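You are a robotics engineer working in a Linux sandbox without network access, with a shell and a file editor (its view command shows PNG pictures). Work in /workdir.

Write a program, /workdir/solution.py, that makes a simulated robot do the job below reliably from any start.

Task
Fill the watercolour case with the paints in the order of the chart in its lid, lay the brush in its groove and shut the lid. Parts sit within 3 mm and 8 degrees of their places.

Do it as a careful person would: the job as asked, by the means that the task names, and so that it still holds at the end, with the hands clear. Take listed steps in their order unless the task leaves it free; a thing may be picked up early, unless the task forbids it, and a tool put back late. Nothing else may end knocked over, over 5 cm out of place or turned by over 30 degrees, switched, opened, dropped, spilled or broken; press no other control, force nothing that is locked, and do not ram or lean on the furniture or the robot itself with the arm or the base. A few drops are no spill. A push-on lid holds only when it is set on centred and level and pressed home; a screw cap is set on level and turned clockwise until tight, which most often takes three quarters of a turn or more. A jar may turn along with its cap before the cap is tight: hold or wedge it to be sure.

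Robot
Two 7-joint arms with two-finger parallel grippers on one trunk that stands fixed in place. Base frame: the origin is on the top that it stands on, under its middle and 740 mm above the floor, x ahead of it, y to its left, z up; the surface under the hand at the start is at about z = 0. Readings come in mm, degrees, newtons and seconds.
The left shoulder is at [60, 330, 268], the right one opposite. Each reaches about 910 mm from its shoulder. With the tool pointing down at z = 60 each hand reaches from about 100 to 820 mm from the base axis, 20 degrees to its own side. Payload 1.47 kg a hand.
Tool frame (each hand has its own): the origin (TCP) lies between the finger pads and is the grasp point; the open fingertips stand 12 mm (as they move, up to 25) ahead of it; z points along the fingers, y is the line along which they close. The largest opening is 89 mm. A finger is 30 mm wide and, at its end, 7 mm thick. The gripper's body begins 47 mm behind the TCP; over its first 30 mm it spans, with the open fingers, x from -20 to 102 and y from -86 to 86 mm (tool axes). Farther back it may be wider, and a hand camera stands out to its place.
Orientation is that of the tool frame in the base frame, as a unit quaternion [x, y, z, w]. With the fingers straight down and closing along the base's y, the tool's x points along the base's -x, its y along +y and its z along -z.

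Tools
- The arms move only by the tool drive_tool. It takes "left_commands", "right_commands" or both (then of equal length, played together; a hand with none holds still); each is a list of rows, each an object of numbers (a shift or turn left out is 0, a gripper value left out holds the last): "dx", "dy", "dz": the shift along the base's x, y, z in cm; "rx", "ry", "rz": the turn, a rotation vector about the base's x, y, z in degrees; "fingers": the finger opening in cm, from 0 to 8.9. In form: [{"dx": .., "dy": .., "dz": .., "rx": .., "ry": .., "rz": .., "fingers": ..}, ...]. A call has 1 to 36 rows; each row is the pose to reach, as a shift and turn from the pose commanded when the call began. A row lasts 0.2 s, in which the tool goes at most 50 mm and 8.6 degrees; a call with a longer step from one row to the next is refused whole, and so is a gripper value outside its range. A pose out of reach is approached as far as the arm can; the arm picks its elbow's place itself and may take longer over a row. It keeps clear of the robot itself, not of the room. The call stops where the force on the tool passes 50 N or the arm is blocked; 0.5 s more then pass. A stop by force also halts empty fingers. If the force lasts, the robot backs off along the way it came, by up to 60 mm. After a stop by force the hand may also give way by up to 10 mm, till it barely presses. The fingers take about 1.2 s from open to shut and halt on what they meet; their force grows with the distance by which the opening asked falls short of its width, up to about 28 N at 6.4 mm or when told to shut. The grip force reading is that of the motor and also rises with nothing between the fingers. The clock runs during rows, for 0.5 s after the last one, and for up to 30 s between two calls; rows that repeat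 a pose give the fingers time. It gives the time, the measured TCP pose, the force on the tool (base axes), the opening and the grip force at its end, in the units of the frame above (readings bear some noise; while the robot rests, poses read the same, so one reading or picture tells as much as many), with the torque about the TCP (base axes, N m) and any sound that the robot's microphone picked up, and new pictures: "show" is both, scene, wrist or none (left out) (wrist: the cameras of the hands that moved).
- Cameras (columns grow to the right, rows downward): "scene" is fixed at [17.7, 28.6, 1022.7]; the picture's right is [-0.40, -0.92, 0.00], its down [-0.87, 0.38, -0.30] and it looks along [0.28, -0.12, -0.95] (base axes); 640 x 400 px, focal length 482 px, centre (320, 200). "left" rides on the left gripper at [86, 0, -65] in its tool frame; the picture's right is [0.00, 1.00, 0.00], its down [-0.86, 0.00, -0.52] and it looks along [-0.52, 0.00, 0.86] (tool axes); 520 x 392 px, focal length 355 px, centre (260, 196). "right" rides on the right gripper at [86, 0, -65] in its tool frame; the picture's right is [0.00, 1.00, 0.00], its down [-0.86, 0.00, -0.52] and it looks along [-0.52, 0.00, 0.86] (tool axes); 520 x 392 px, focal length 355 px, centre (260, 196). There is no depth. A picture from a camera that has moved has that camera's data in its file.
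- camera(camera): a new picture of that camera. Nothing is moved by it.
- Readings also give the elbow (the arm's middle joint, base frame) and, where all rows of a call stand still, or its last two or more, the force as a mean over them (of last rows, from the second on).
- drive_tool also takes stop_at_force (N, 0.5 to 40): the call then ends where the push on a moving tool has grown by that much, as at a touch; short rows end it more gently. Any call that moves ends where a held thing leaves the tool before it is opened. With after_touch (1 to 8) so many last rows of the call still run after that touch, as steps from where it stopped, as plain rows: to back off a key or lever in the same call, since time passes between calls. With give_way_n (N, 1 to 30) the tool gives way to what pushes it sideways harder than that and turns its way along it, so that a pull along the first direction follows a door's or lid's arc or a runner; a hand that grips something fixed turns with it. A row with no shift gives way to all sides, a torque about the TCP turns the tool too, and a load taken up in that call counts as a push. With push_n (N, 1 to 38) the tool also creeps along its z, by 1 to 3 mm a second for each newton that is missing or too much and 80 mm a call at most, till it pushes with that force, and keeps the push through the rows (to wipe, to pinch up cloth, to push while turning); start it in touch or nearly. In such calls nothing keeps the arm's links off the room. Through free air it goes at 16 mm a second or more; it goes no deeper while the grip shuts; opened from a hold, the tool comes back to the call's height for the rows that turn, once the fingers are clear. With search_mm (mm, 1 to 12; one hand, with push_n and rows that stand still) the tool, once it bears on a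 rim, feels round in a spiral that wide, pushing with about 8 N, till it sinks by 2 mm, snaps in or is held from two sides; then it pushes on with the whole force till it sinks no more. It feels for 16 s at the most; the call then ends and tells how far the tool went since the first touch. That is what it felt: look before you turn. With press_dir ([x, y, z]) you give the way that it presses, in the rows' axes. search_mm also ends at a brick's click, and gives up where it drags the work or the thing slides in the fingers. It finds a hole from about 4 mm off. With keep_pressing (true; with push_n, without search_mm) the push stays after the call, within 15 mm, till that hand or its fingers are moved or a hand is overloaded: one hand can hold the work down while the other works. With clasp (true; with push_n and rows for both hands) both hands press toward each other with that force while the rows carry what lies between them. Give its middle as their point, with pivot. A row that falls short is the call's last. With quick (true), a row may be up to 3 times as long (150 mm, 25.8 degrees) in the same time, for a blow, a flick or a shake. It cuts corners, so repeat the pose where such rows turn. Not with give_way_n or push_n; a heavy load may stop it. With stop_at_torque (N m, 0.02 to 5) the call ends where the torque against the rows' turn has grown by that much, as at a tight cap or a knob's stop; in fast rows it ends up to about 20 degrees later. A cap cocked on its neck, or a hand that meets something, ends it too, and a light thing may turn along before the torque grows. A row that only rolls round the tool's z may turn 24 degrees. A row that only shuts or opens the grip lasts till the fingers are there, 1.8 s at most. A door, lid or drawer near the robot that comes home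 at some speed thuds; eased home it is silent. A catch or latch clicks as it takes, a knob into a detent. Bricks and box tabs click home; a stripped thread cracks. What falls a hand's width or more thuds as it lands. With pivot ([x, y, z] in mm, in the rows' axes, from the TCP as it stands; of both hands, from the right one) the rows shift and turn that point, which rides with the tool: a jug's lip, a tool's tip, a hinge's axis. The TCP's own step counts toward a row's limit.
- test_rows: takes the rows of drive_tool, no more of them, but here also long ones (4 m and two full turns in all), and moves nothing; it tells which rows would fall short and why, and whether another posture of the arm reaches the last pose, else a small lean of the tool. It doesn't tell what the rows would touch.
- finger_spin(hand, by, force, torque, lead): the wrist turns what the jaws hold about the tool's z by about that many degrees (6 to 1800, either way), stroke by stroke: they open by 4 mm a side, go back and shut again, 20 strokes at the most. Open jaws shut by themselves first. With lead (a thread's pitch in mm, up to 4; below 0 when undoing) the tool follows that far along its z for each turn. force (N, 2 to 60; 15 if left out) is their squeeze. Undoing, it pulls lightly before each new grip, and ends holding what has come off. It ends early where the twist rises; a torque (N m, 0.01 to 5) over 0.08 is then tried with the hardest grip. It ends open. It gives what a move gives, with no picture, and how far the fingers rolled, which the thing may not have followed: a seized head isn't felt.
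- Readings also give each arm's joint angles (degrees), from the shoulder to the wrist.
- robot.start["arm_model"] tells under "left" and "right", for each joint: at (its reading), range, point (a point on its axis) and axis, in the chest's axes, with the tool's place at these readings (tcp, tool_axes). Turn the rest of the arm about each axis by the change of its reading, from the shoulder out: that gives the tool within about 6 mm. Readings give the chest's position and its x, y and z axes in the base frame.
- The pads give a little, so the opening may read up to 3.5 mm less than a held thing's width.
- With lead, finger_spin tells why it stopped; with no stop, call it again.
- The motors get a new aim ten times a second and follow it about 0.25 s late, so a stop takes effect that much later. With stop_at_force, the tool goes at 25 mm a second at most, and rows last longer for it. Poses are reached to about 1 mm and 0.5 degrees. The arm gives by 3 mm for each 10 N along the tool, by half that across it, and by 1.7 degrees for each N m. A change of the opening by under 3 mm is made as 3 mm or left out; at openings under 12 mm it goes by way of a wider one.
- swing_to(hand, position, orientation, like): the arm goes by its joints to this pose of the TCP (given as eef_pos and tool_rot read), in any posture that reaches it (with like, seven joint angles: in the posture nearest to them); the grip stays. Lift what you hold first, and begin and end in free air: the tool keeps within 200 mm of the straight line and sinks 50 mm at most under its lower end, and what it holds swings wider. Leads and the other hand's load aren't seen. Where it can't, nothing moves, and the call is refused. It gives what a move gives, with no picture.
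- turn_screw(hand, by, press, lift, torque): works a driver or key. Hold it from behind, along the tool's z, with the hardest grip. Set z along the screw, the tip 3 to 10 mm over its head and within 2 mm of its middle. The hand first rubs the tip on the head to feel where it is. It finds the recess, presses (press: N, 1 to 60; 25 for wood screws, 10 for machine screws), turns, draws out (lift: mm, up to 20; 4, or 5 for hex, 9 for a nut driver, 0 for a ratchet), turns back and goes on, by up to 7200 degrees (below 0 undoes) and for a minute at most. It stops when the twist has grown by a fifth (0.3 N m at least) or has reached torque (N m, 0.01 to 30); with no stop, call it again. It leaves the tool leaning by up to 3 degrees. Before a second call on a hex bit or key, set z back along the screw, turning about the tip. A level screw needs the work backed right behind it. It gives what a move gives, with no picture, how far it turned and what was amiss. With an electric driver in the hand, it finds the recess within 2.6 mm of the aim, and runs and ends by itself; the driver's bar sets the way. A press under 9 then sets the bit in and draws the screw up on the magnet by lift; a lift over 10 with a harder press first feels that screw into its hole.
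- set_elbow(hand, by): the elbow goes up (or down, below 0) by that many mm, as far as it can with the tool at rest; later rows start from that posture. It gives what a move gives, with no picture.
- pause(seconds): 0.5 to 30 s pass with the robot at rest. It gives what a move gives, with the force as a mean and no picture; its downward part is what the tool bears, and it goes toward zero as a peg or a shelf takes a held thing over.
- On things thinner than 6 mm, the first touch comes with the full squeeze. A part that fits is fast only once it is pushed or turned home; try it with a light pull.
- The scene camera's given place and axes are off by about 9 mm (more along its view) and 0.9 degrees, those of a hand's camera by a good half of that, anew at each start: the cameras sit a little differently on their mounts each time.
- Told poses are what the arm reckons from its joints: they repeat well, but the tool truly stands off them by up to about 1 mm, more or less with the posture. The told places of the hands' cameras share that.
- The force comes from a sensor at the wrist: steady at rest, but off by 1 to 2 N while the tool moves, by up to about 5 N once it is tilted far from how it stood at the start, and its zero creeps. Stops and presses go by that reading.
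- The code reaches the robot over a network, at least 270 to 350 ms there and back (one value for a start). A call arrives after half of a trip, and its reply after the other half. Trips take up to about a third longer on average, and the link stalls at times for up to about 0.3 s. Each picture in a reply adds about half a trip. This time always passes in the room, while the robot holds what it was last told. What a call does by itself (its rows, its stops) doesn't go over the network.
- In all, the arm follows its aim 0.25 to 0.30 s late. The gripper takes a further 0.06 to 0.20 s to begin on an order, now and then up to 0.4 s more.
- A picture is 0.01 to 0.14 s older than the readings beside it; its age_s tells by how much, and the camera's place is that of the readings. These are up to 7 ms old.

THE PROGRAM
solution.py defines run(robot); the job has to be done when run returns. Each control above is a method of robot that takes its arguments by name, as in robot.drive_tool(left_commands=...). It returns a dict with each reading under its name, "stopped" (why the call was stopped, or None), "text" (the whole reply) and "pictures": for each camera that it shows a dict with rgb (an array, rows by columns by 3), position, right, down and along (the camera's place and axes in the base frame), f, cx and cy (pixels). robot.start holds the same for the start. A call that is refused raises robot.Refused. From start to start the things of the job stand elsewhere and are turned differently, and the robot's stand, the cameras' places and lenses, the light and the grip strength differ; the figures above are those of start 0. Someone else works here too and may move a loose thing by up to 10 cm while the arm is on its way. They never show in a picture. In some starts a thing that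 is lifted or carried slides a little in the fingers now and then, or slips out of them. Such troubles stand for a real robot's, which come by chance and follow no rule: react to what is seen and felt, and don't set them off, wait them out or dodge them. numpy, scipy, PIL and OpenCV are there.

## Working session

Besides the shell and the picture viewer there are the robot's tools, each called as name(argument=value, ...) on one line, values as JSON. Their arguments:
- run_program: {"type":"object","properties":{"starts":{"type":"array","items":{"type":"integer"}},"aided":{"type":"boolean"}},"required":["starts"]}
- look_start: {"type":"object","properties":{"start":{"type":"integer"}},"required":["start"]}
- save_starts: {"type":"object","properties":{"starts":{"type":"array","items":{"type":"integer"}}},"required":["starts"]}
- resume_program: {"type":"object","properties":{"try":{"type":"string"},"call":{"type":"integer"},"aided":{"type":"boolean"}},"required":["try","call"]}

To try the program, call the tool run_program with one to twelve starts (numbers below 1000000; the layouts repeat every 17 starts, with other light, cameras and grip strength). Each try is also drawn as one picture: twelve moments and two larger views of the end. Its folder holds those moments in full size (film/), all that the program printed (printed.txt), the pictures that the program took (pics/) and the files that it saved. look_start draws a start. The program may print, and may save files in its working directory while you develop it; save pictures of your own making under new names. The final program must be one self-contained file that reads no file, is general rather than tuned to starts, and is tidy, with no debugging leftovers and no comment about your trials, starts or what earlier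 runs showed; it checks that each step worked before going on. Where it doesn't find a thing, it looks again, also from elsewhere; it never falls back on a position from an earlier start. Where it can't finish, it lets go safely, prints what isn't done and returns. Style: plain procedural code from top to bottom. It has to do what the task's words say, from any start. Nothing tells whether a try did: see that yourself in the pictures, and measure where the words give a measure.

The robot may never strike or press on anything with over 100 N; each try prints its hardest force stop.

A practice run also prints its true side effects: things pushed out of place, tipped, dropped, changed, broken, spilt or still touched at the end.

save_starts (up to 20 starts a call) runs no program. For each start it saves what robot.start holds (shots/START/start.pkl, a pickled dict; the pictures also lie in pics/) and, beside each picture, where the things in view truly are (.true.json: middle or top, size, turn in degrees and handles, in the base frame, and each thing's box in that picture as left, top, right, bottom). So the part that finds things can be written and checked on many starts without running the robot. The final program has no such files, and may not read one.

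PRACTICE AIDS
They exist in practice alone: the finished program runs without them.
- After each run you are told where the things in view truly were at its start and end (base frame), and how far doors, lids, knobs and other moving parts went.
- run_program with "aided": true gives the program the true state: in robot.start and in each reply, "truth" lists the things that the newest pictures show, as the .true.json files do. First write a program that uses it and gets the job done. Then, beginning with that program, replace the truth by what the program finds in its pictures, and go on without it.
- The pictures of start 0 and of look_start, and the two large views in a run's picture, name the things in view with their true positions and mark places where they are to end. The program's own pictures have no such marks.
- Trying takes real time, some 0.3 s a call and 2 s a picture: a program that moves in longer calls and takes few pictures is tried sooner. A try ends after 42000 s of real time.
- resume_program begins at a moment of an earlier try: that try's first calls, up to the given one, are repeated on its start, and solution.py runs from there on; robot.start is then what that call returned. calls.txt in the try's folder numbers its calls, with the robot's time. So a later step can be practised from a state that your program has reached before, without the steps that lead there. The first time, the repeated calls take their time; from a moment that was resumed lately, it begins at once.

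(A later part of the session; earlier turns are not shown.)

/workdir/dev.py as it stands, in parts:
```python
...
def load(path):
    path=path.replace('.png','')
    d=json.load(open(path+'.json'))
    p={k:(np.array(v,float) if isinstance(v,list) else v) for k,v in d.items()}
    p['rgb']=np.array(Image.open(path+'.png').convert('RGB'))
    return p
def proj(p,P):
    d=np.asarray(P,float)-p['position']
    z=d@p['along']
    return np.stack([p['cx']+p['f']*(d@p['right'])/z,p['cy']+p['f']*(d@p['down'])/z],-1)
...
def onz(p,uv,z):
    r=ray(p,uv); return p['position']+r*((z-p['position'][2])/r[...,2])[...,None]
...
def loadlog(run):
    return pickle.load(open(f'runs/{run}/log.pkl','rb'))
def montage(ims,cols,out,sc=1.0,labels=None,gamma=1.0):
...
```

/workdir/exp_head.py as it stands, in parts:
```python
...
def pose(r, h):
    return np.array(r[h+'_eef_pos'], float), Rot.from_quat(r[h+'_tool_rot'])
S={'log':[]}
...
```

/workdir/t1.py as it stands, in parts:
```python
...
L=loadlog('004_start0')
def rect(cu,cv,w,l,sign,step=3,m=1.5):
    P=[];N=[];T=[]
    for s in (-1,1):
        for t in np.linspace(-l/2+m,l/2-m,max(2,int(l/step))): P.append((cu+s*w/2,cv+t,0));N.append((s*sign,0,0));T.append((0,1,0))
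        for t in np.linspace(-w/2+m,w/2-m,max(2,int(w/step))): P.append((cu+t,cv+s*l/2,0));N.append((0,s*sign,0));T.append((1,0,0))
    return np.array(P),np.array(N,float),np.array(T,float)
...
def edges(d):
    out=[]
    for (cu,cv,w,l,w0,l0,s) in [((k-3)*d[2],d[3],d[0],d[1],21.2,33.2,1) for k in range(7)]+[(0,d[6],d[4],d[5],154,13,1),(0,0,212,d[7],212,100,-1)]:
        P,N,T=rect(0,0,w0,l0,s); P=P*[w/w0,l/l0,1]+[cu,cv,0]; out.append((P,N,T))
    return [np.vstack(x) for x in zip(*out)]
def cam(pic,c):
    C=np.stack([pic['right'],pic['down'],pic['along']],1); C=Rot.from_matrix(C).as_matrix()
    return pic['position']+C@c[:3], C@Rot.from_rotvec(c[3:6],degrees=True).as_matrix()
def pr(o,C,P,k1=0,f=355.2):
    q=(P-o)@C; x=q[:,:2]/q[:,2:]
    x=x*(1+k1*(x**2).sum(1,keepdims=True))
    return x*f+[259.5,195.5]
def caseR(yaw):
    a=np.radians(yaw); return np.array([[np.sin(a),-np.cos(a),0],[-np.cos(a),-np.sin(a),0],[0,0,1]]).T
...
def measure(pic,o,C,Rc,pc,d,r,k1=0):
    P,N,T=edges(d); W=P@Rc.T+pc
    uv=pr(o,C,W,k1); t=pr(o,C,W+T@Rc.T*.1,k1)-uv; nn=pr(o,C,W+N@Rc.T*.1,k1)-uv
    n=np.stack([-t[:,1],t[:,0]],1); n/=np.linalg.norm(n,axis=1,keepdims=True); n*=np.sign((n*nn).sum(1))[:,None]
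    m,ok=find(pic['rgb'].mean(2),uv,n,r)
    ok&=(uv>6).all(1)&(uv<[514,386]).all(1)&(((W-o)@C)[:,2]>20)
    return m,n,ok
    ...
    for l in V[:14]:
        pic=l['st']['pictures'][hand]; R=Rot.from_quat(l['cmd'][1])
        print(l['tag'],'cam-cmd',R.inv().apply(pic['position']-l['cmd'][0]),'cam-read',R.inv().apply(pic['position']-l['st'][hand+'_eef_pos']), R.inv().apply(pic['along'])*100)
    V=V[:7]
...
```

```bash
cd /workdir; cat > t2.py <<'EOF'
from t1 import *
hand='right'
x=np.array([2.11,1.89,1.72,0.4,-0.42,0.1,301.44,-113.74,3.13,20.87,32.96,26.15,-11.,154.7,13.16,31.25,99.09,0.,0.15,23.46])
ims=[]
for i in (26,29,31,39):
    l=L[i]; pic=l['st']['pictures'][hand]; y=np.zeros(6)
    o,C=cam(pic,x[:6]); P,N,T=edges(x[9:17]); W=P@caseR(x[8]).T+np.r_[x[6:8],x[19]]
    for r in (4,2):
        Ry=Rot.from_rotvec(y[3:],degrees=True).as_matrix()
        m,n,ok=measure(pic,o+y[:3],Ry@C,caseR(x[8]),np.r_[x[6:8],x[19]],x[9:17],r,x[17])
        f=lambda y:(((pr(o+y[:3],Rot.from_rotvec(y[3:],degrees=True).as_matrix()@C,W,x[17])-m)*n).sum(1)+x[18])
        s=least_squares(lambda y:f(y)[ok],y,loss='cauchy',f_scale=.3); y=s.x
    e=-f(y)
    im=cv2.resize(((pic['rgb']/255.)**.6*255).astype(np.uint8),None,fx=2,fy=2,interpolation=cv2.INTER_CUBIC)
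    for a,b,c in zip(m[ok],n[ok],e[ok]):
        A=(a+.5)*2; cv2.line(im,tuple(A.astype(int)),tuple((A+b*c*20).astype(int)),(255,0,0),1)
    ims.append(im[::-1,::-1])
montage([ims[0][100:600,200:900],ims[1][100:700,300:800],ims[2][100:,200:900],ims[3][100:,100:900]],2,'v/a.png')
EOF
python3 t2.py
```

```text
(no output)
```

View /workdir/v/a.png

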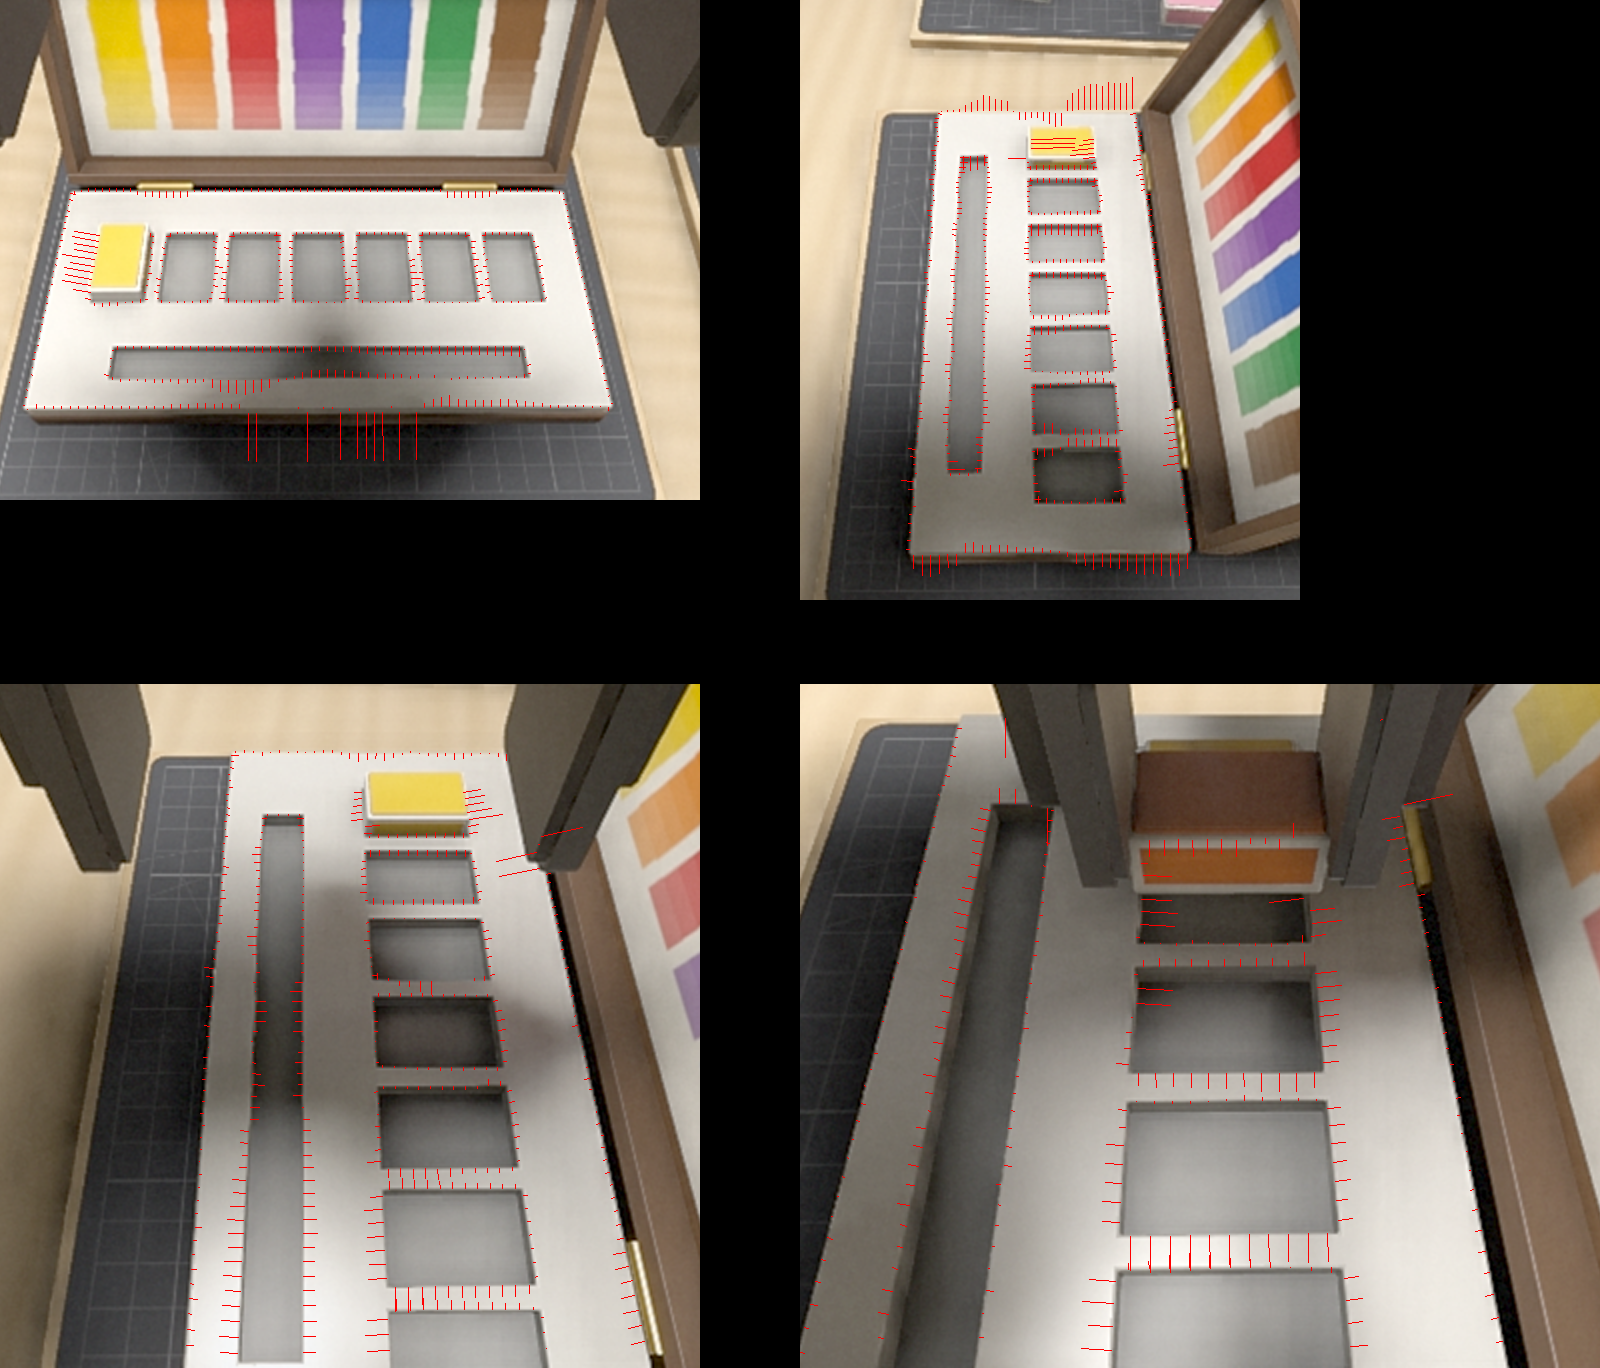

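```bash
cd /workdir; cat > t3.py <<'EOF'
import t1
from t1 import *
def edges2(d):
    out=[]
    for (cu,cv,w,l,w0,l0,s) in [((k-3)*d[2],d[3],d[0],d[1],21.2,33.2,1) for k in range(0,7)]+[(0,d[6],d[4],d[5],154,13,1),(0,(100-d[7])/2,212,d[7],212,100,-1)]:
        P,N,T=rect(0,0,w0,l0,s); P=P*[w/w0,l/l0,1]+[cu,cv,0]; out.append((P,N,T))
    return [np.vstack(x) for x in zip(*out)]
t1.edges=edges2
X={'left':np.array([2.79,-0.84,-0.45,0.07,-0.18,-0.02,302.24,-115.95,3.04,24.6]),'right':np.array([2.11,1.89,1.72,0.4,-0.42,0.1,301.44,-113.74,3.13,23.46])}
for hand in X:
    x=X[hand]; V=[l['st']['pictures'][hand] for l in L if l['hand']==hand and l['tag'] in('cal','hover','low')]
    Rc=caseR(x[8]); pc=np.r_[x[6:8],x[9]]
    z=np.r_[21.2,33.2,26.2,-11,154.6,13.2,31.5,99.3,0,0,np.zeros(6*len(V))]
    def cm(i,z):
        o,C=cam(V[i],x[:6]); y=z[10+6*i:16+6*i]; return o+y[:3],Rot.from_rotvec(y[3:],degrees=True).as_matrix()@C
    for r in (3,2,1.5):
        M=[measure(V[i],*cm(i,z),Rc,pc,z[:8],r,z[8]) for i in range(len(V))]
        def res(z):
            W=edges2(z[:8])[0]@Rc.T+pc
            return np.concatenate([(((pr(*cm(i,z),W,z[8])-m)*n).sum(1)+z[9])[ok] for i,(m,n,ok) in enumerate(M)])
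        s=least_squares(res,z,loss='cauchy',f_scale=.25,x_scale='jac'); z=s.x
    print(hand,np.median(abs(s.fun)),np.round(z[:10],3).tolist()); print(z[10:].reshape(-1,6))
EOF
python3 t3.py; python3 -c "
from dev import *
p=load('shots/0/pics/000_right'); print(onz(p,[[45,0],[400,305]],0))
p=load('runs/002_start0/pics/009_left'); print(onz(p,[[520-0,392-145/1.2],[520-300/1.2,392]],0))"
```

```text
left 0.11879393964193512 [21.525, 33.658, 26.244, -10.521, 155.784, 13.71, 31.905, 98.893, -0.0, -0.175]
[[ 0.54  0.6   2.96 -0.09  0.24  0.01]
 [-0.73  0.15  1.51 -0.06  0.15  0.01]
 [ 0.15 -0.41  1.62  0.08  0.23 -0.01]
 [-0.49 -0.55  1.22  0.01  0.13  0.  ]
 [-2.56 -0.34  1.66 -0.14 -0.41 -0.01]
 [-1.1   0.82  1.62 -0.21 -0.1  -0.04]
 [-0.65 -0.03  0.64 -0.06 -0.03  0.02]
 [ 0.19  0.68  0.69 -0.18  0.02 -0.01]
 [ 0.13  0.87  0.43 -0.17  0.06 -0.01]
 [ 0.05  0.83  0.04 -0.13  0.04  0.01]]
right 0.11690660765634735 [21.563, 33.719, 26.25, -10.52, 155.881, 13.708, 31.92, 98.941, -0.002, -0.226]
[[-0.27  1.26  2.07 -0.18  0.07 -0.07]
 [-1.4   1.15  0.91 -0.18 -0.05 -0.08]
 [-0.9   1.32  0.8  -0.29 -0.02 -0.05]
 [-0.92  0.3   1.33 -0.15  0.03 -0.05]
 [-1.67  0.17  1.64 -0.25 -0.19 -0.03]
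 [-1.27  0.41  1.28 -0.1  -0.16 -0.05]
 [-1.13  0.36  0.95 -0.19 -0.17 -0.01]
 [-0.59  0.86  0.19 -0.1  -0.14 -0.03]
 [-0.67  0.92  0.23 -0.19 -0.19  0.  ]
 [-0.44  1.17  0.11 -0.22 -0.16  0.01]]
[[ 294.3523961  -760.39736659    0.        ]
 [ 750.7451278  -300.11317479    0.        ]]
[[463.53695907 406.59834207   0.        ]
 [674.85087312 158.91713621   0.        ]]
```

```bash
cd /workdir; cat > vision.py <<'EOF'
"""Fill the watercolour case in the order of its chart, lay the brush in its groove and shut the lid.

Lengths are in mm and angles in degrees. A pose is (origin, rotation matrix) in the base frame.
Case frame: origin in the middle of the tray's face, x along the row of wells, y toward the hinge.
Paint frame: origin in its middle, x across, y along, z out of the cake.
Brush frame: origin in its middle, x toward the tip.
"""
import cv2
import numpy as np
from scipy.ndimage import gaussian_filter1d, map_coordinates
from scipy.optimize import least_squares, linear_sum_assignment
from scipy.spatial.transform import Rotation

X, Y, Z = np.eye(3)
HANDS = ("left", "right")
POINT_DOWN = np.diag([1.0, -1.0, -1.0])  # from a thing's frame to the tool that holds it from above

BOARD_TOP = 9.0
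TRAY_TOP = 25.0
TRAY = np.array([210.4, 98.3])
WELL = np.array([21.4, 33.4])
WELL_DEPTH = 5.0
WELLS = np.array([[26.0 * (k - 3), 11.0, 0.0] for k in range(7)])
GROOVE = np.array([154.5, 13.6])
GROOVE_AT = np.array([0.0, -31.0, 0.0])
HINGE = np.array([0.0, 51.0, 0.0])
LID_LENGTH, LID_THICKNESS, LID_OPEN = 100.0, 24.0, 112.0
PAINT = np.array([20.0, 32.0, 15.0])
CAKE = np.array([17.6, 29.6])
LABEL = np.array([28.5, 9.0])
LABEL_Z, RIM_Z = -0.5, 6.7
BRUSH_LENGTH, BRUSH_RADIUS, FERRULE_X = 150.0, 6.0, 31.0

STATE = {}


# ---------------------------------------------------------------- geometry

def turn(vector):
    return Rotation.from_rotvec(vector, degrees=True).as_matrix()


def turn_of(matrix):
    return Rotation.from_matrix(matrix).as_rotvec(degrees=True)


def unit(v):
    return v / np.maximum(np.linalg.norm(v, axis=-1, keepdims=True), 1e-9)


def heading(axis):
    return np.degrees(np.arctan2(axis[1], axis[0]))


def to_base(pose, points):
    return np.asarray(points, float) @ pose[1].T + pose[0]


def to_local(pose, points):
    return (np.asarray(points, float) - pose[0]) @ pose[1]


def nudge(pose, step, axes=np.eye(3)):
    """The pose shifted by step[:3] and turned about its origin by step[3:], both in the given axes."""
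    return pose[0] + axes @ step[:3], turn(axes @ step[3:6]) @ pose[1]


def tip_reach(opening):
    """How far the fingertips stand ahead of the TCP."""
    return np.interp(opening, [0, 20, 32, 44, 60, 75, 89], [25, 25.3, 24.9, 23.8, 21.2, 17.2, 12])


# ---------------------------------------------------------------- pictures

def tool_pose(reply, hand):
    return np.array(reply[hand + "_eef_pos"], float), Rotation.from_quat(reply[hand + "_tool_rot"]).as_matrix()


def lens_axes(picture):
    return Rotation.from_matrix(np.array([picture[k] for k in ("right", "down", "along")]).T).as_matrix()


def note_mounts(reply):
    """Where each hand's camera is said to sit on its tool; calibrate() corrects this."""
    for hand in HANDS:
        picture, tool = reply["pictures"][hand], tool_pose(reply, hand)
        mount = to_local(tool, picture["position"]), tool[1].T @ lens_axes(picture)
        STATE[hand] = {"told_mount": mount, "mount": mount, "white": np.ones(3), "aim": tool}


def view_of(reply, camera):
    picture = reply["pictures"][camera]
    view = {"camera": camera, "rgb": np.asarray(picture["rgb"], np.float32)[..., :3], "f": picture["f"],
            "centre": np.array([picture["cx"], picture["cy"]]) - 0.5}
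    if camera in HANDS:
        axes = lens_axes(picture) @ STATE[camera]["told_mount"][1].T
        view["tool"] = np.array(reply[camera + "_eef_pos"], float), axes
        view["opening"] = reply[camera + "_width"]
    else:
        view["eye"] = np.array(picture["position"], float), lens_axes(picture)
    return view


def eye_of(view, mount=None):
    if "eye" in view:
        return view["eye"]
    mount = mount or STATE[view["camera"]]["mount"]
    return to_base(view["tool"], mount[0]), view["tool"][1] @ mount[1]


def project(view, points, mount=None):
    q = to_local(eye_of(view, mount), points)
    return view["f"] * q[..., :2] / np.maximum(q[..., 2:], 1e-3) + view["centre"]


def on_level(view, pixels, z):
    """The points at height z that the pixels show."""
    origin, axes = eye_of(view)
    flat = (np.asarray(pixels, float) - view["centre"]) / view["f"]
    rays = flat @ axes[:, :2].T + axes[:, 2]
    return origin + rays * (z - origin[2]) / np.minimum(rays[..., 2:], -1e-3)


def sample(image, pixels):
    if image.ndim == 3:
        return np.stack([sample(image[..., c], pixels) for c in range(3)], -1)
    return map_coordinates(image, [pixels[..., 1], pixels[..., 0]], order=1, mode="nearest")


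def behind_box(view, points, pose, low, high):
    """Which points a box hides from the camera."""
    start = to_local(pose, eye_of(view)[0])
    way = to_local(pose, points) - start
    way = np.where(np.abs(way) < 1e-9, 1e-9, way)
    a, b = (np.asarray(low) - start) / way, (np.asarray(high) - start) / way
    enter, leave = np.minimum(a, b).max(-1), np.maximum(a, b).min(-1)
    return (enter < leave) & (enter < 1) & (leave > 0)


def in_sight(view, points, boxes=(), margin=2.0):
    """Which points lie in the picture, hidden neither by the fingers nor by the boxes."""
    pixels = project(view, points)
    seen = (pixels > 3).all(-1) & (pixels < np.array(view["rgb"].shape[1::-1]) - 4).all(-1)
    boxes = list(boxes)
    if "tool" in view:
        inner, tip = view["opening"] / 2 - margin, tip_reach(view["opening"]) + margin
        for side in (1, -1):
            for thick, end in ((9, tip), (16, tip - 9), (45, tip - 45)):
                near, far = sorted((side * inner, side * (inner + thick + 2 * margin)))
                boxes.append((view["tool"], (-16 - margin, near, -60), (16 + margin, far, end)))
    for box in boxes:
        seen &= ~behind_box(view, points, *box)
    return seen


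# ---------------------------------------------------------------- fitting outlines to edges

def outline(centre, a, b, size, spacing=2.5, corner=1.5):
    """Points on a rectangle spanned by a and b, with their tangents and outward normals."""
    rows = []
    for across, along, width, length in ((a, b, size[0], size[1]), (b, a, size[1], size[0])):
        steps = np.linspace(corner - length / 2, length / 2 - corner, max(3, int(length / spacing)))
        rows += [(centre + s * across * width / 2 + t * along, along, s * across) for s in (1, -1) for t in steps]
    return np.array(rows)


def find_edges(view, image, pose, marks, reach):
    """Along each mark's normal, the place within reach (pixels) where the image rises most."""
    points = to_base(pose, marks[:, 0])
    pixels = project(view, points)
    tangent = unit(project(view, points + 0.1 * marks[:, 1] @ pose[1].T) - pixels)
    normal = tangent[:, ::-1] * [1, -1]
    outward = project(view, points + 0.1 * marks[:, 2] @ pose[1].T) - pixels
    normal *= np.sign((normal * outward).sum(1))[:, None]
    steps = np.arange(-reach - 2, reach + 2.01, 0.5)
    line = pixels[:, None] + steps[:, None] * normal[:, None]
    profile = np.mean([sample(image, line + t * tangent[:, None]) for t in (-2, -1, 0, 1, 2)], axis=0)
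    slope = 2 * gaussian_filter1d(profile, 1.4, axis=1, order=1, mode="nearest")
    k = (slope * np.exp(-0.3 * (steps / reach) ** 2))[:, 4:-4].argmax(1) + 4
    before, peak, after = (slope[np.arange(len(k)), k + d] for d in (-1, 0, 1))
    offset = steps[k] + np.clip(0.25 * (before - after) / np.minimum(before - 2 * peak + after, -1e-6), -0.5, 0.5)
    found = (peak > 0.8 + 0.025 * sample(view["rgb"], pixels).mean(1)) & (peak >= 0.95 * np.maximum(before, after))
    return {"view": view, "points": marks[found, 0], "pixels": (pixels + offset[:, None] * normal)[found],
            "normals": normal[found], "sought": len(marks)}


def misfit(edges, pose, mount=None):
    return ((project(edges["view"], to_base(pose, edges["points"]), mount) - edges["pixels"]) * edges["normals"]).sum(1)


def robust_solve(residuals, spread, softness):
    """Minimise the residuals, heeding outliers little; spread is how far each unknown may be expected from zero."""
    spread = np.asarray(spread, float)
    x = np.zeros(len(spread))
    for _ in range(6):
        r = residuals(x)
        jacobian = np.stack([(residuals(x + 1e-3 * e) - r) / 1e-3 for e in np.eye(len(x))], 1)
        weighted = jacobian.T / (1 + (r / softness) ** 2) / (2 * softness) ** 2
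        step = np.linalg.solve(weighted @ jacobian + np.diag(spread ** -2.0), -weighted @ r - x / spread ** 2)
        x += step
        if np.abs(step).max() < 0.01:
            break
    return x


def fit_pose(views, edges_of, pose, spread, reaches, axes=np.eye(3)):
    """Fit a thing's pose to its edges in the views. Also gives the share and the number of marks that fit."""
    start, total = pose, np.zeros(6)
    for reach in reaches:
        found = [edges_of(view, pose, reach) for view in views]
        if sum(len(e["points"]) for e in found) < 8:
            return pose, 0.0, 0

        def residuals(x):
            return np.concatenate([misfit(e, nudge(pose, x[:6], axes)) + x[6] for e in found])

        solved = robust_solve(residuals, np.r_[spread, 0.3], max(0.3, reach / 5))
        good = int((np.abs(residuals(solved)) < 0.8).sum())
        pose = nudge(pose, solved[:6], axes)
    return pose, good / sum(e["sought"] for e in found), good


# ---------------------------------------------------------------- the case

CASE_MARKS = np.concatenate([outline(w, X, Y, WELL) for w in WELLS] + [outline(GROOVE_AT, X, Y, GROOVE, 4)]
                            + [outline(np.zeros(3), X, Y, TRAY, 5, 3) * [[1], [1], [-1]]])


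def case_edges(view, pose, reach):
    boxes = [(pose, WELLS[k] - [11.5, 17.5, 1], WELLS[k] + [11.5, 17.5, 11]) for k in STATE.get("filled", ())]
    if STATE.get("brush_laid"):
        boxes.append((pose, GROOVE_AT - [78, 7.5, 1], GROOVE_AT + [78, 7.5, 8]))
    if view.get("opening", 99) < 20:
        boxes.append((view["tool"], (-80, -8, 10), (95, 8, 32)))
    elif view.get("opening", 99) < 36:
        boxes.append((view["tool"], (-14, -17, 10), (14, 17, 36)))
    seen = in_sight(view, to_base(pose, CASE_MARKS[:, 0]), boxes)
    return find_edges(view, view["rgb"].mean(2), pose, CASE_MARKS[seen], reach)


def contrast(image):
    logs = np.log(image.astype(np.float32) + 8)
    return np.tanh(4 * (cv2.GaussianBlur(logs, (0, 0), 0.7) - cv2.GaussianBlur(logs, (0, 0), 3)))


def spot_case(view):
    """The best match of the tray's pattern in a plan of the table, with its score."""
    cell = 2.0
    xs, ys = np.arange(40, 640, cell), np.arange(-700, 700, cell)
    plan = np.stack(np.broadcast_arrays(xs[None], ys[:, None], TRAY_TOP), -1)
    pixels = project(view, plan).astype(np.float32)
    plan_image = contrast(cv2.remap(view["rgb"].min(2), pixels, None, cv2.INTER_LINEAR))
    plan_image *= cv2.erode(in_sight(view, plan).astype(np.uint8), np.ones((5, 5)))
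    span = np.arange(-62, 63) * cell
    patch = np.stack(np.broadcast_arrays(span[None], span[:, None], 0.0), -1)
    best = 0.0, None
    for yaw in np.arange(-180, 0.1, 3):
        local = (patch @ turn(Z * yaw))[..., :2]

        def cover(centre, size):
            return np.clip((size / 2 - np.abs(local - centre[:2])).min(-1) / cell + 0.5, 0, 1)

        hollows = sum(cover(w, WELL) for w in WELLS) + cover(GROOVE_AT, GROOVE)
        mask = cover(np.zeros(2), TRAY + 10).astype(np.float32)
        pattern = contrast(40 + 160 * cover(np.zeros(2), TRAY) - 90 * hollows) * mask
        energy = cv2.matchTemplate(plan_image ** 2, mask, cv2.TM_CCORR) + 0.02 * mask.sum()
        score = cv2.matchTemplate(plan_image, pattern, cv2.TM_CCORR) / np.sqrt(energy * (pattern ** 2).sum())
        _, top, _, (col, row) = cv2.minMaxLoc(score)
        if top > best[0]:
            best = top, (plan[row + 62, col + 62].copy(), turn(Z * yaw))
    return best


def calibrate(hand, views, pose):
    """Find the camera's true mount, and the case, from views of the case with the hand turned differently."""
    for reach in (8, 5, 3, 2):
        found = [case_edges(view, pose, reach) for view in views]
        mount = STATE[hand]["mount"]

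        def residuals(x):
            return np.concatenate([misfit(e, nudge(pose, x[6:12]), nudge(mount, x[:6])) + x[12] for e in found])

        solved = robust_solve(residuals, [5, 5, 5, 1, 1, 1, 20, 20, 1e-3, 1e-3, 1e-3, 5, 0.3], max(0.3, reach / 4))
        share = (np.abs(residuals(solved)) < 0.8).sum() / sum(e["sought"] for e in found)
        STATE[hand]["mount"], pose = nudge(mount, solved[:6]), nudge(pose, solved[6:12])
    return pose, share
EOF
cat > t4.py <<'EOF'
import time,pickle,json
from vision import *
import vision
np.set_printoptions(precision=2,suppress=True,linewidth=170)
for s in range(17):
    st=pickle.load(open(f'shots/{s}/start.pkl','rb')); note_mounts(st)
    T=[t for t in json.load(open(f'shots/{s}/pics/000_scene.true.json'))['things'] if t['name']=='watercolour case'][0]
    t=time.time(); sc,p=spot_case(view_of(st,'scene'))
    print(s,'%.2f'%sc,p[0][:2]-T['centre'][:2],'%.1f'%(heading(p[1][:,0])-T['yaw']),'%.1fs'%(time.time()-t),[STATE[h]['mount'][0] for h in HANDS],turn_of(STATE['left']['mount'][1]))
from dev import loadlog
L=loadlog('004_start0'); st=pickle.load(open(f'shots/0/start.pkl','rb'))
for src in ('tcp','cam'):
  for h in HANDS:
    note_mounts(st); STATE['filled']=[0] if h=='right' else []
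    V=[view_of(l['st'],h) for l in L if l['hand']==h and l['tag']=='cal']
    if src=='cam':
        for v,l in zip(V,[l for l in L if l['hand']==h and l['tag']=='cal']): v['tool']=(l['st']['pictures'][h]['position']-v['tool'][1]@STATE[h]['told_mount'][0],v['tool'][1])
    if src=='tcp': print([ '%.2f'%spot_case(v)[0] for v in V])
    p=spot_case(V[1])[1]
    p,sh=calibrate(h,V,p)
    print(src,h,p[0],heading(p[1][:,0]),sh,STATE[h]['mount'][0],turn_of(STATE[h]['mount'][1]@STATE[h]['told_mount'][1].T))
    for l in [l for l in L if l['hand']==h and l['tag'] in ('cal','hover','low','in')]:
        v=view_of(l['st'],h)
        if src=='cam': v['tool']=(l['st']['pictures'][h]['position']-v['tool'][1]@STATE[h]['told_mount'][0],v['tool'][1])
        q,sh,n=fit_pose([v],case_edges,p,[20,20,5,.01,.01,5],(4,2))
        print('   ',l['tag'],q[0]-p[0],'%.2f %.2f'%(turn_of(q[1]@p[1].T)[2],sh),end=';')
    print()
EOF
python3 t4.py
```

```text
0 0.89 [-5. 11.] 0.0 0.6s [array([ 85.3,  -1.3, -65. ]), array([ 86.  ,   0.19, -64.6 ])] [-24.46 -24.4   87.59]
1 0.71 [  7. -13.] -1.0 0.6s [array([ 87.93,   0.18, -64.92]), array([ 86.1,  -0.1, -64.6])] [-24.39 -24.5   87.59]
2 0.77 [  5. -10.] -1.0 0.6s [array([ 85.  ,   0.03, -64.6 ]), array([ 86.13,   0.3 , -64.83])] [-24.45 -24.42  87.6 ]
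3 0.56 [-25. -29.] 0.0 0.6s [array([ 86.85,  -0.87, -65.04]), array([ 86.  ,  -0.23, -64.9 ])] [-24.35 -24.35  87.65]
4 0.71 [5. 3.] 0.0 0.6s [array([ 85.3 ,  -1.07, -65.  ]), array([ 86.1 ,   0.25, -64.7 ])] [-24.44 -24.35  87.63]
5 0.49 [-3. 32.] 1.0 0.6s [array([ 86.8,   0.7, -65. ]), array([ 86.8,  -0.1, -64.8])] [-24.4  -24.53  87.56]
6 0.91 [-3. 25.] 0.0 0.7s [array([ 87.3 ,  -1.43, -65.1 ]), array([ 85.73,  -0.1 , -64.83])] [-24.46 -24.38  87.69]
7 0.85 [-15.   5.] 1.0 0.7s [array([ 87.9 ,  -1.11, -65.  ]), array([ 85.93,  -0.19, -64.83])] [-24.43 -24.35  87.54]
8 0.89 [-14.  -6.] 0.0 0.6s [array([ 86.73,   0.52, -64.93]), array([ 86.7,   0.2, -64.8])] [-24.49 -24.37  87.55]
9 0.77 [-1. -4.] -1.0 0.6s [array([ 85.1,   0.6, -64.7]), array([ 86.83,   0.26, -64.73])] [-24.35 -24.38  87.57]
10 0.83 [ 1. -1.] 0.0 0.6s [array([ 86.77,   1.7 , -65.17]), array([ 86.6 ,  -0.67, -64.7 ])] [-24.3  -24.44  87.65]
11 0.90 [8. 9.] -1.0 0.6s [array([ 84.8,   0.3, -65.3]), array([ 86.27,   0.37, -64.57])] [-24.54 -24.43  87.48]
12 0.76 [-14.  -3.] 1.0 0.7s [array([ 85.3,   1.1, -64.9]), array([ 86.5,   0.1, -64.4])] [-24.52 -24.41  87.44]
13 0.86 [8. 8.] 0.0 0.6s [array([ 86.2,  -1.2, -64.9]), array([ 85.9 ,   0.23, -64.7 ])] [-24.35 -24.47  87.62]
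14 0.90 [-1. -5.] 0.0 0.6s [array([ 85.87,  -1.53, -64.87]), array([ 86.1,   0.3, -64.8])] [-24.41 -24.34  87.55]
15 0.88 [-1. 14.] -1.0 0.6s [array([ 87.27,  -0.53, -64.67]), array([ 86.3,  -0.2, -64.6])] [-24.42 -24.32  87.69]
16 0.88 [ 11. -13.] 1.0 0.6s [array([ 87.43,  -1.42, -64.83]), array([ 85.93,  -0.2 , -64.33])] [-24.38 -24.53  87.49]
['0.93', '0.87', '0.91', '0.84', '0.89', '0.93', '0.65']
tcp left [ 301.23 -114.69   25.  ] -86.86375307044314 0.9742840444184687 [ 86.45   2.52 -64.62] [ 0.17  0.19 -0.02]
    cal [-0.12 -0.03 -0.22] -0.01 1.00;    cal [-0.04 -0.02 -0.02] -0.02 0.97;    cal [ 0.15  0.03 -0.29] 0.03 0.99;    cal [ 0.18  0.09 -0.06] 0.02 0.96;    cal [ 0.05  0.03 -0.21] 0.01 0.97;    cal [-0.16  0.21 -0.08] 0.03 0.99;    cal [ 0.03 -0.1  -0.09] -0.04 0.96;    hover [-0.22  0.14 -0.16] 0.02 0.97;    hover [-0.43  0.33 -0.13] -0.01 0.97;    low [-0.15  0.06 -0.14] 0.02 1.00;    in [-0.22  0.16 -0.13] -0.01 0.94;
['0.89', '0.89', '0.88', '0.85', '0.80', '0.89', '0.64']
tcp right [ 300.96 -114.11   25.  ] -86.68684353089178 0.9750240153698367 [ 82.93   1.68 -65.22] [0.29 0.52 0.11]
    cal [-0.05  0.04  0.1 ] 0.04 0.99;    cal [-0.25 -0.09 -0.14] -0.02 1.00;    cal [ 0.26  0.2  -0.12] -0.07 1.00;    cal [ 0.18 -0.07 -0.12] 0.00 0.97;    cal [ 0.23 -0.12  0.15] 0.03 0.96;    cal [-0.34  0.1   0.01] 0.03 1.00;    cal [-0.04  0.02 -0.08] -0.01 0.98;    hover [ 0.28 -0.41  0.09] 0.00 0.97;    hover [ 0.16 -0.25  0.18] 0.00 0.99;    low [ 0.11 -0.19  0.36] 0.01 0.93;    in [-0.02 -0.09  0.15] 0.03 0.94;
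cam left [ 302.19 -115.98   25.  ] -86.95300650494704 0.974568839520608 [ 85.53   1.32 -64.71] [0.14 0.14 0.06]
    cal [ 0.02 -0.   -0.16] -0.01 1.00;    cal [-0.04  0.06  0.13] -0.03 0.97;    cal [-0.01 -0.01 -0.06] 0.03 0.99;    cal [ 0.05 -0.08  0.05] 0.00 0.96;    cal [ 0.04  0.03 -0.06] 0.01 0.97;    cal [-0.07 -0.05  0.1 ] 0.02 0.99;    cal [-0.01  0.01  0.04] -0.04 0.96;    hover [-0.51  0.26 -0.25] 0.03 0.97;    hover [-0.41  0.01 -0.12] -0.00 0.97;    low [-0.36 -0.06  0.09] 0.02 1.00;    in [-0.58 -0.09  0.04] 0.00 0.95;
cam right [ 301.33 -113.78   25.  ] -86.8296225430994 0.9801472942683317 [ 82.64   2.1  -64.81] [0.28 0.5  0.25]
    cal [-0.13  0.06  0.02] 0.03 0.99;    cal [ 0.02 -0.12 -0.2 ] -0.02 1.00;    cal [ 0.32  0.22 -0.06] -0.05 1.00;    cal [ 0.06 -0.11 -0.22] -0.01 0.97;    cal [0.16 0.09 0.05] 0.03 0.96;    cal [-0.18  0.17  0.  ] 0.04 1.00;    cal [-0.01  0.05 -0.28] -0.02 0.98;    hover [-0.07 -0.26  0.11] 0.00 0.97;    hover [-0.03 -0.14 -0.04] 0.01 0.99;    low [-0.18 -0.37 -0.04] 0.02 0.93;    in [-0.01 -0.28  0.03] 0.03 0.95;
```

```bash
cd /workdir; python3 - <<'EOF'
s=open('vision.py').read()
a=s.index('def note_mounts'); b=s.index('def view_of')
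s=s[:a]+s[b:]
s=s.replace('''STATE[camera]["told_mount"][1].T''','''MOUNT[1].T''')
s=s.replace('''BOARD_TOP = 9.0''','''MOUNT = np.array([86.0, 0.0, -65.0]), np.array([[0, -0.8555, -0.5178], [1, 0, 0], [0, -0.5178, 0.8555]])

BOARD_TOP = 9.0''')
s+='''

# ---------------------------------------------------------------- the paints

def tint_image(view, colour):
    """An image that is zero on white, grey and black and positive on this colour (given relative to white)."""
    white = STATE[view["camera"]]["white"]
    return (view["rgb"] / white) @ unit(colour - colour.mean()).astype(np.float32)


def paint_edges(colour, boxes=()):
    """An edge finder for a paint of this colour: the outlines of its cake and of the labels on its sides."""
    def edges_of(view, pose, reach):
        eye = to_local(pose, eye_of(view)[0])
        parts = [np.zeros((0, 3, 3))]
        if unit(eye - Z * PAINT[2] / 2)[2] > 0.25:
            cake = outline(Z * PAINT[2] / 2, X, Y, CAKE, 1.5, 2)
            cake[((eye - cake[:, 0]) * cake[:, 2]).sum(1) > 0, 0, 2] = RIM_Z
            parts.append(cake)
        for side in (X, -X):
            if unit(eye - side * PAINT[0] / 2) @ side > 0.35:
                parts.append(outline(side * PAINT[0] / 2 + Z * LABEL_Z, Y, Z, LABEL, 1.2, 1.2))
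        marks = np.concatenate(parts)
        seen = in_sight(view, to_base(pose, marks[:, 0]), boxes, margin=0.0)
        return find_edges(view, -2 * tint_image(view, colour), pose, marks[seen], reach)
    return edges_of
'''
open('vision.py','w').write(s)
EOF
cat > t5.py <<'EOF'
from vision import *
import vision
from dev import loadlog, montage
np.set_printoptions(precision=2,suppress=True,linewidth=170)
L=loadlog('004_start0')
def setup(L):
  for h in HANDS:
    STATE[h]={'mount':MOUNT,'white':np.ones(3)}; STATE['filled']=[0] if h=='right' else []
    V=[view_of(l['st'],h) for l in L if l['hand']==h and l['tag']=='cal']
    p,sh=calibrate(h,V,spot_case(V[1])[1])
    w=np.median(sample(V[1]['rgb'],project(V[1],to_base(p,[(x,y,0) for x in range(-98,99,7) for y in (-15,-44,38)]))),0)
    STATE[h]['white']=w/w.mean(); print(h,w,p[0],STATE[h]['mount'][0])
  return p
if __name__=='__main__':
  setup(L)
  for h,c,yaw,col in (('left',[292,181,16.5],-84,[.9,.7,.1]),('right',[325,-336,16.5],-101,[1,.45,.15])):
    V=[view_of(l['st'],h) for l in L if l['hand']==h and l['tag']=='blk']
    pose=np.array(c,float),turn(Z*yaw); E=paint_edges(np.array(col))
    pose,sh,n=fit_pose(V,E,pose,[5,5,.01,.01,.01,5],(3,2)); print(pose[0],heading(pose[1][:,0]),sh)
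    G=[view_of(l['st'],h) for l in L if l['hand']==h and l['tag'] in('grip','lift','hover','low')]
    inh=to_local(G[0]['tool'],pose[0]),G[0]['tool'][1].T@pose[1]
    for v,ps in [(v,pose) for v in V]+[(v,(to_base(v['tool'],inh[0]),v['tool'][1]@inh[1])) for v in G]:
        e=E(v,ps,2); P=e['points']; r=misfit(e,ps)
        grp={'cakeN':(P[:,2]>6)&(P[:,0]>8.7),'cakeF':(P[:,2]>6)&(P[:,0]<-8.7),'cake+':(P[:,2]>6)&(P[:,1]>14.7),'cake-':(P[:,2]>6)&(P[:,1]<-14.7),
         'labT':(abs(P[:,2]-4)<.01),'labB':(abs(P[:,2]+5)<.01),'lab+':(P[:,2]<4)&(P[:,1]>14.2),'lab-':(P[:,2]<4)&(P[:,1]<-14.2)}
        d=np.linalg.norm(eye_of(v)[0]-ps[0])/v['f']
        print('%.2fmm/px'%d,' '.join('%s %5.2f(%2d,%.2f)'%(k,-np.median(r[m])*d,m.sum(),np.std(r[m])) for k,m in grp.items() if m.sum()))
EOF
python3 t5.py
```

```text
left [160.8  152.34 138.86] [ 301.23 -114.69   25.  ] [ 86.46   2.55 -64.6 ]
right [219.13 209.31 196.2 ] [ 300.96 -114.11   25.  ] [ 83.01   1.63 -65.13]
[291.7  181.83  16.5 ] -83.99942959387779 0.8047619047619048
0.74mm/px cakeN  0.05(19,0.03) cakeF -0.65(19,0.03) cake+  0.10(11,0.07) cake- -0.46(11,0.06)
0.51mm/px cakeN  0.23(19,0.04) cakeF -0.57(18,0.05) cake+  0.09(11,0.05) cake- -0.07(11,0.09) labT  0.22(23,0.08) labB  0.05(23,0.12) lab+ -0.17( 7,0.05) lab- -0.35( 7,0.04)
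0.41mm/px cakeN  0.14(19,0.08) cakeF -0.32(19,0.21) cake+  0.03(11,0.07) cake-  0.14(11,0.10) labT  0.22(23,0.09) labB -0.23(23,0.06) lab+ -0.26( 7,0.12) lab- -0.28( 7,0.06)
0.35mm/px cakeN  0.22(19,0.15) cakeF -0.06(19,0.29) cake+ -0.07(11,0.15) cake-  0.07(11,0.35) labT  0.29(22,0.09) labB -0.31(23,0.13) lab+ -0.26( 7,0.13) lab- -0.28( 7,0.06)
0.35mm/px cakeN  0.21(19,0.08) cakeF  0.06(19,0.41) cake+ -0.36( 9,0.39) cake-  0.11( 9,0.28) labT  0.34(20,0.09) labB -0.30(21,0.12) lab+ -0.40( 7,0.11) lab- -0.05( 7,0.12)
0.35mm/px cakeN  0.24(19,0.11) cakeF -0.25(11,0.34) cake+ -0.44( 8,0.20) cake-  0.01( 7,0.95) labT  0.32(22,0.07) labB -0.37(22,0.05) lab+ -0.43( 7,0.06) lab- -0.12( 7,0.06)
0.35mm/px cakeF  0.55( 6,1.06) cake+ -0.83( 1,0.00) cake- -0.23(11,0.51) labT -0.49(15,0.06) labB  0.34(22,0.04) lab+ -0.41( 7,0.05) lab- -0.11( 7,0.12)
0.35mm/px cake+ -0.63( 6,0.22) cake- -0.39( 7,0.28) labT -0.49(21,0.06) labB  0.35(20,0.08) lab+ -0.40( 6,0.09) lab- -0.07( 7,0.06)
0.35mm/px cake+ -0.71( 3,0.10) cake- -0.47(10,0.52) labT -0.48(19,0.07) labB  0.36(21,0.06) lab+ -0.41( 7,0.06) lab- -0.07( 7,0.06)
[ 325.05 -335.86   16.5 ] -101.07191963076829 0.8333333333333334
0.74mm/px cakeN -0.03(19,0.01) cakeF -0.35(19,0.02) cake+  0.09(11,0.07) cake- -0.16(11,0.06)
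0.50mm/px cakeN  0.37(19,0.07) cakeF -0.52(18,0.05) cake+  0.03(11,0.06) cake-  0.02(11,0.06) labT -0.06(23,0.10) labB  0.00(23,0.10) lab+ -0.30( 7,0.14) lab- -0.33( 7,0.13)
0.41mm/px cakeN  0.02(19,0.05) cakeF -0.08(19,0.09) cake+  0.13(11,0.09) cake-  0.02(11,0.16) labT  0.26(23,0.10) labB -0.28(23,0.12) lab+ -0.22( 7,0.08) lab- -0.31( 6,0.11)
0.35mm/px cakeN  0.21(19,0.08) cakeF -0.07(19,0.16) cake+ -0.15(11,0.19) cake- -0.01(11,0.20) labT  0.25(23,0.06) labB -0.25(22,0.16) lab+ -0.31( 7,0.05) lab- -0.20( 7,0.03)
0.35mm/px cakeN  0.23(19,0.05) cakeF -0.08(19,0.21) cake+  0.30(10,0.11) cake- -0.61(10,0.09) labT  0.31(22,0.05) labB -0.34(20,0.10) lab+  0.23( 7,0.07) lab- -0.77( 4,0.01)
0.35mm/px cakeN  0.27(19,0.06) cake+  0.19(11,0.24) cake- -0.62( 6,0.04) labT  0.32(23,0.08) labB -0.34(19,0.11) lab+  0.26( 7,0.03) lab- -0.78( 4,0.01)
0.35mm/px cakeN  0.31(18,0.09) cake+  0.02(11,0.34) cake- -0.59( 5,0.26) labT  0.31(22,0.06) labB -0.33(22,0.09) lab+  0.23( 7,0.06) lab- -0.80( 7,0.03)
0.35mm/px cakeN  0.33(16,0.06) cakeF -0.24( 1,0.00) cake+  0.09(11,0.44) cake- -0.59( 7,0.32) labT  0.29(23,0.06) labB -0.33(18,0.09) lab+  0.26( 7,0.04) lab- -0.78( 2,0.01)
0.35mm/px cakeN  0.34(17,0.09) cake+  0.19(11,0.18) cake- -0.61( 5,0.21) labT  0.32(23,0.06) labB -0.34(19,0.06) lab+  0.27( 7,0.12) lab- -0.81( 5,0.07)
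```

```bash
cd /workdir; sed -i 's/^LABEL = .*/LABEL = np.array([27.95, 9.0])/; s/^LABEL_Z, RIM_Z = .*/RIM_Z, CAKE_Z = 6.4, 7.2/; s/ + Z \* LABEL_Z//; s/cake = outline(Z \* PAINT\[2\] \/ 2, X, Y/cake = outline(Z * CAKE_Z, X, Y/' vision.py; cat > t6.py <<'EOF'
from t5 import *
setup(L)
for h,name,col in (('left','yellow',[.9,.7,.1]),('right','orange',[1,.45,.15])):
    E=paint_edges(np.array(col))
    for l in L:
        if l['hand']==h and l['tag'] in ('grip','lift','hover','jog','low','in'):
            v=view_of(l['st'],h); t=[t for t in l['st']['truth'] if t['name'].startswith(name)][0]
            ps=to_base(v['tool'],[0,0,25]),v['tool'][1]@POINT_DOWN
            q,sh,n=fit_pose([v],E,ps,[3,1,3,.5,8,.5],(7,3,2),v['tool'][1])
            print(l['tag'],'truth',to_local(v['tool'],t['centre']),t['tilt'],'fit',to_local(v['tool'],q[0]),turn_of(v['tool'][1].T@q[1]@POINT_DOWN),'%.2f'%sh,n)
for l in L:
    if l['tag'] in ('brush','bgrip','blift','bhover','bin','brel','bup'):
        v=view_of(l['st'],'right'); t=[t for t in l['st']['truth'] if 'brush' in t['name']][0]; print(l['tag'],to_local(v['tool'],t['centre']),t)
g=lambda i:L[i]['st']['pictures'][L[i]['hand']]['rgb'][::-1,::-1]
montage([g(i)[:,140:380] for i in (50,51,52,53,54,56)],6,'v/a.png',1.1,gamma=0.7)
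EOF
python3 t6.py | cut -c1-190
```

```text
left [160.8  152.34 138.86] [ 301.23 -114.69   25.  ] [ 86.46   2.55 -64.6 ]
right [219.13 209.31 196.2 ] [ 300.96 -114.11   25.  ] [ 83.01   1.63 -65.13]
grip truth [ 0.96 -0.36 25.2 ] 0 fit [ 0.45  0.01 25.19] [-0.18 -0.54 -0.03] 0.88 106
lift truth [ 0.51  0.12 25.1 ] 0 fit [-0.19  0.04 26.04] [-0.03 -0.11 -0.05] 0.86 103
hover truth [ 0.08  0.71 26.4 ] 0 fit [-0.31 -0.02 27.25] [-0.14 -0.31  0.05] 0.78 93
hover truth [ 0.62  0.44 27.1 ] 0 fit [-0.75 -0.15 27.82] [-0.11  0.02  0.09] 0.78 93
jog truth [ 0.67 -0.45 26.2 ] 0 fit [-0.39 -0.08 27.35] [-0.14 -0.27  0.13] 0.83 100
jog truth [ 0.32  0.32 26.2 ] 0 fit [-0.28  0.01 27.21] [-0.16 -0.33  0.07] 0.80 96
jog truth [ 0.55 -0.26 27.2 ] 0 fit [-0.43 -0.04 27.39] [-0.11 -0.3   0.13] 0.82 98
jog truth [ 0.45 -0.26 27.2 ] 0 fit [-0.34 -0.04 27.29] [-0.1  -0.31  0.13] 0.81 97
jog truth [ 0.8   0.56 27.1 ] 0 fit [-0.36 -0.06 27.32] [-0.19 -0.23  0.08] 0.81 97
jog truth [ 0.26 -0.47 27.2 ] 0 fit [-0.58 -0.06 27.63] [-0.11 -0.05  0.12] 0.82 98
low truth [ 0.84  0.24 26.8 ] 0 fit [-0.64 -0.17 27.68] [-0.08 -0.12  0.04] 0.72 87
in truth [ 0.21  0.62 26.2 ] 0 fit [-2.32 -0.03 27.19] [-0.05 -8.68  0.08] 0.72 86
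grip truth [-0.58  0.15 24.1 ] 0 fit [-0.72 -0.33 24.48] [ 0.07 -0.63 -0.14] 1.00 120
lift truth [-0.18 -0.43 24.8 ] 0 fit [-1.16 -0.32 25.19] [ 0.03  0.13 -0.14] 0.84 101
hover truth [-0.4  -0.41 25.2 ] 0 fit [-1.41 -0.3  25.5 ] [-0.07  0.08 -0.28] 0.84 101
hover truth [-0.44  0.29 24.7 ] 0 fit [-1.16 -0.29 25.13] [-0.04 -0.32 -0.25] 0.81 97
jog truth [-0.34  0.29 24.9 ] 0 fit [-1.26 -0.29 25.28] [-0.04 -0.2  -0.23] 0.81 97
jog truth [-0.33 -0.11 24.8 ] 0 fit [-1.32 -0.27 25.35] [-0.08 -0.15 -0.3 ] 0.83 100
jog truth [-0.14  0.2  24.7 ] 0 fit [-1.14 -0.29 25.1 ] [-0.07 -0.32 -0.27] 0.82 99
jog truth [-0.24  0.2  24.7 ] 0 fit [-1.24 -0.3  25.21] [-0.04 -0.33 -0.24] 0.83 100
jog truth [-0.1 -0.7 24.7] 0 fit [-1.25 -0.28 25.24] [-0.05 -0.27 -0.26] 0.82 98
jog truth [-0.34  0.29 24.6 ] 0 fit [-1.26 -0.29 25.25] [-0.07 -0.26 -0.26] 0.81 97
low truth [ 0.06  0.31 25.5 ] 0 fit [-1.34 -0.31 25.4 ] [-0.06 -0.06 -0.23] 0.82 98
in truth [ 0.16  0.11 25.3 ] 0 fit [-0.67 -0.35 24.39] [ 0.02 -0.78 -0.15] 0.91 109
brush [ 12.23   0.05 176.59] {'name': 'travel brush', 'centre': [255.0, -368.0, 23.0], 'size': [150.0, 12.0, 12.0], 'yaw': -90.0, 'tilt': 15, 'foot_top_z': [15.0, 30.0]}
brush [12.21 -0.26 87.53] {'name': 'travel brush', 'centre': [255.0, -368.0, 23.0], 'size': [150.0, 12.0, 12.0], 'yaw': -90.0, 'tilt': 15, 'foot_top_z': [15.0, 30.0]}
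brush [12.78 -0.4  21.61] {'name': 'travel brush', 'centre': [255.0, -368.0, 23.0], 'size': [150.0, 12.0, 12.0], 'yaw': -90.0, 'tilt': 15, 'foot_top_z': [15.0, 30.0]}
bgrip [12.78 -0.27 21.71] {'name': 'travel brush', 'centre': [255.0, -368.0, 23.0], 'size': [150.0, 12.0, 12.0], 'yaw': -90.0, 'tilt': 13, 'foot_top_z': [16.0, 30.0]}
blift [12.67 -0.98 21.32] {'name': 'travel brush', 'centre': [256.0, -369.0, 69.0], 'size': [150.0, 12.0, 12.0], 'yaw': -90.0, 'tilt': 13, 'foot_top_z': [61.0, 76.0]}
bhover [12.7   0.42 21.6 ] {'name': 'travel brush', 'centre': [269.0, -117.0, 69.0], 'size': [150.0, 12.0, 12.0], 'yaw': -87.0, 'tilt': 13, 'foot_top_z': [61.0, 76.0]}
bhover [12.5   0.62 21.39] {'name': 'travel brush', 'centre': [270.0, -117.0, 44.0], 'size': [150.0, 12.0, 12.0], 'yaw': -87.0, 'tilt': 13, 'foot_top_z': [36.0, 51.0]}
bin [12.39  0.6  21.9 ] {'name': 'travel brush', 'centre': [269.0, -117.0, 28.0], 'size': [150.0, 12.0, 12.0], 'yaw': -87.0, 'tilt': 13, 'foot_top_z': [21.0, 35.0]}
brel [11.43 -0.33 25.01] {'name': 'travel brush', 'centre': [270.0, -116.0, 25.0], 'size': [150.0, 12.0, 12.0], 'yaw': -87.0, 'tilt': 11, 'foot_top_z': [18.0, 32.0]}
bup [11.49 -0.38 64.99] {'name': 'travel brush', 'centre': [270.0, -116.0, 25.0], 'size': [150.0, 12.0, 12.0], 'yaw': -87.0, 'tilt': 11, 'foot_top_z': [18.0, 32.0]}
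```

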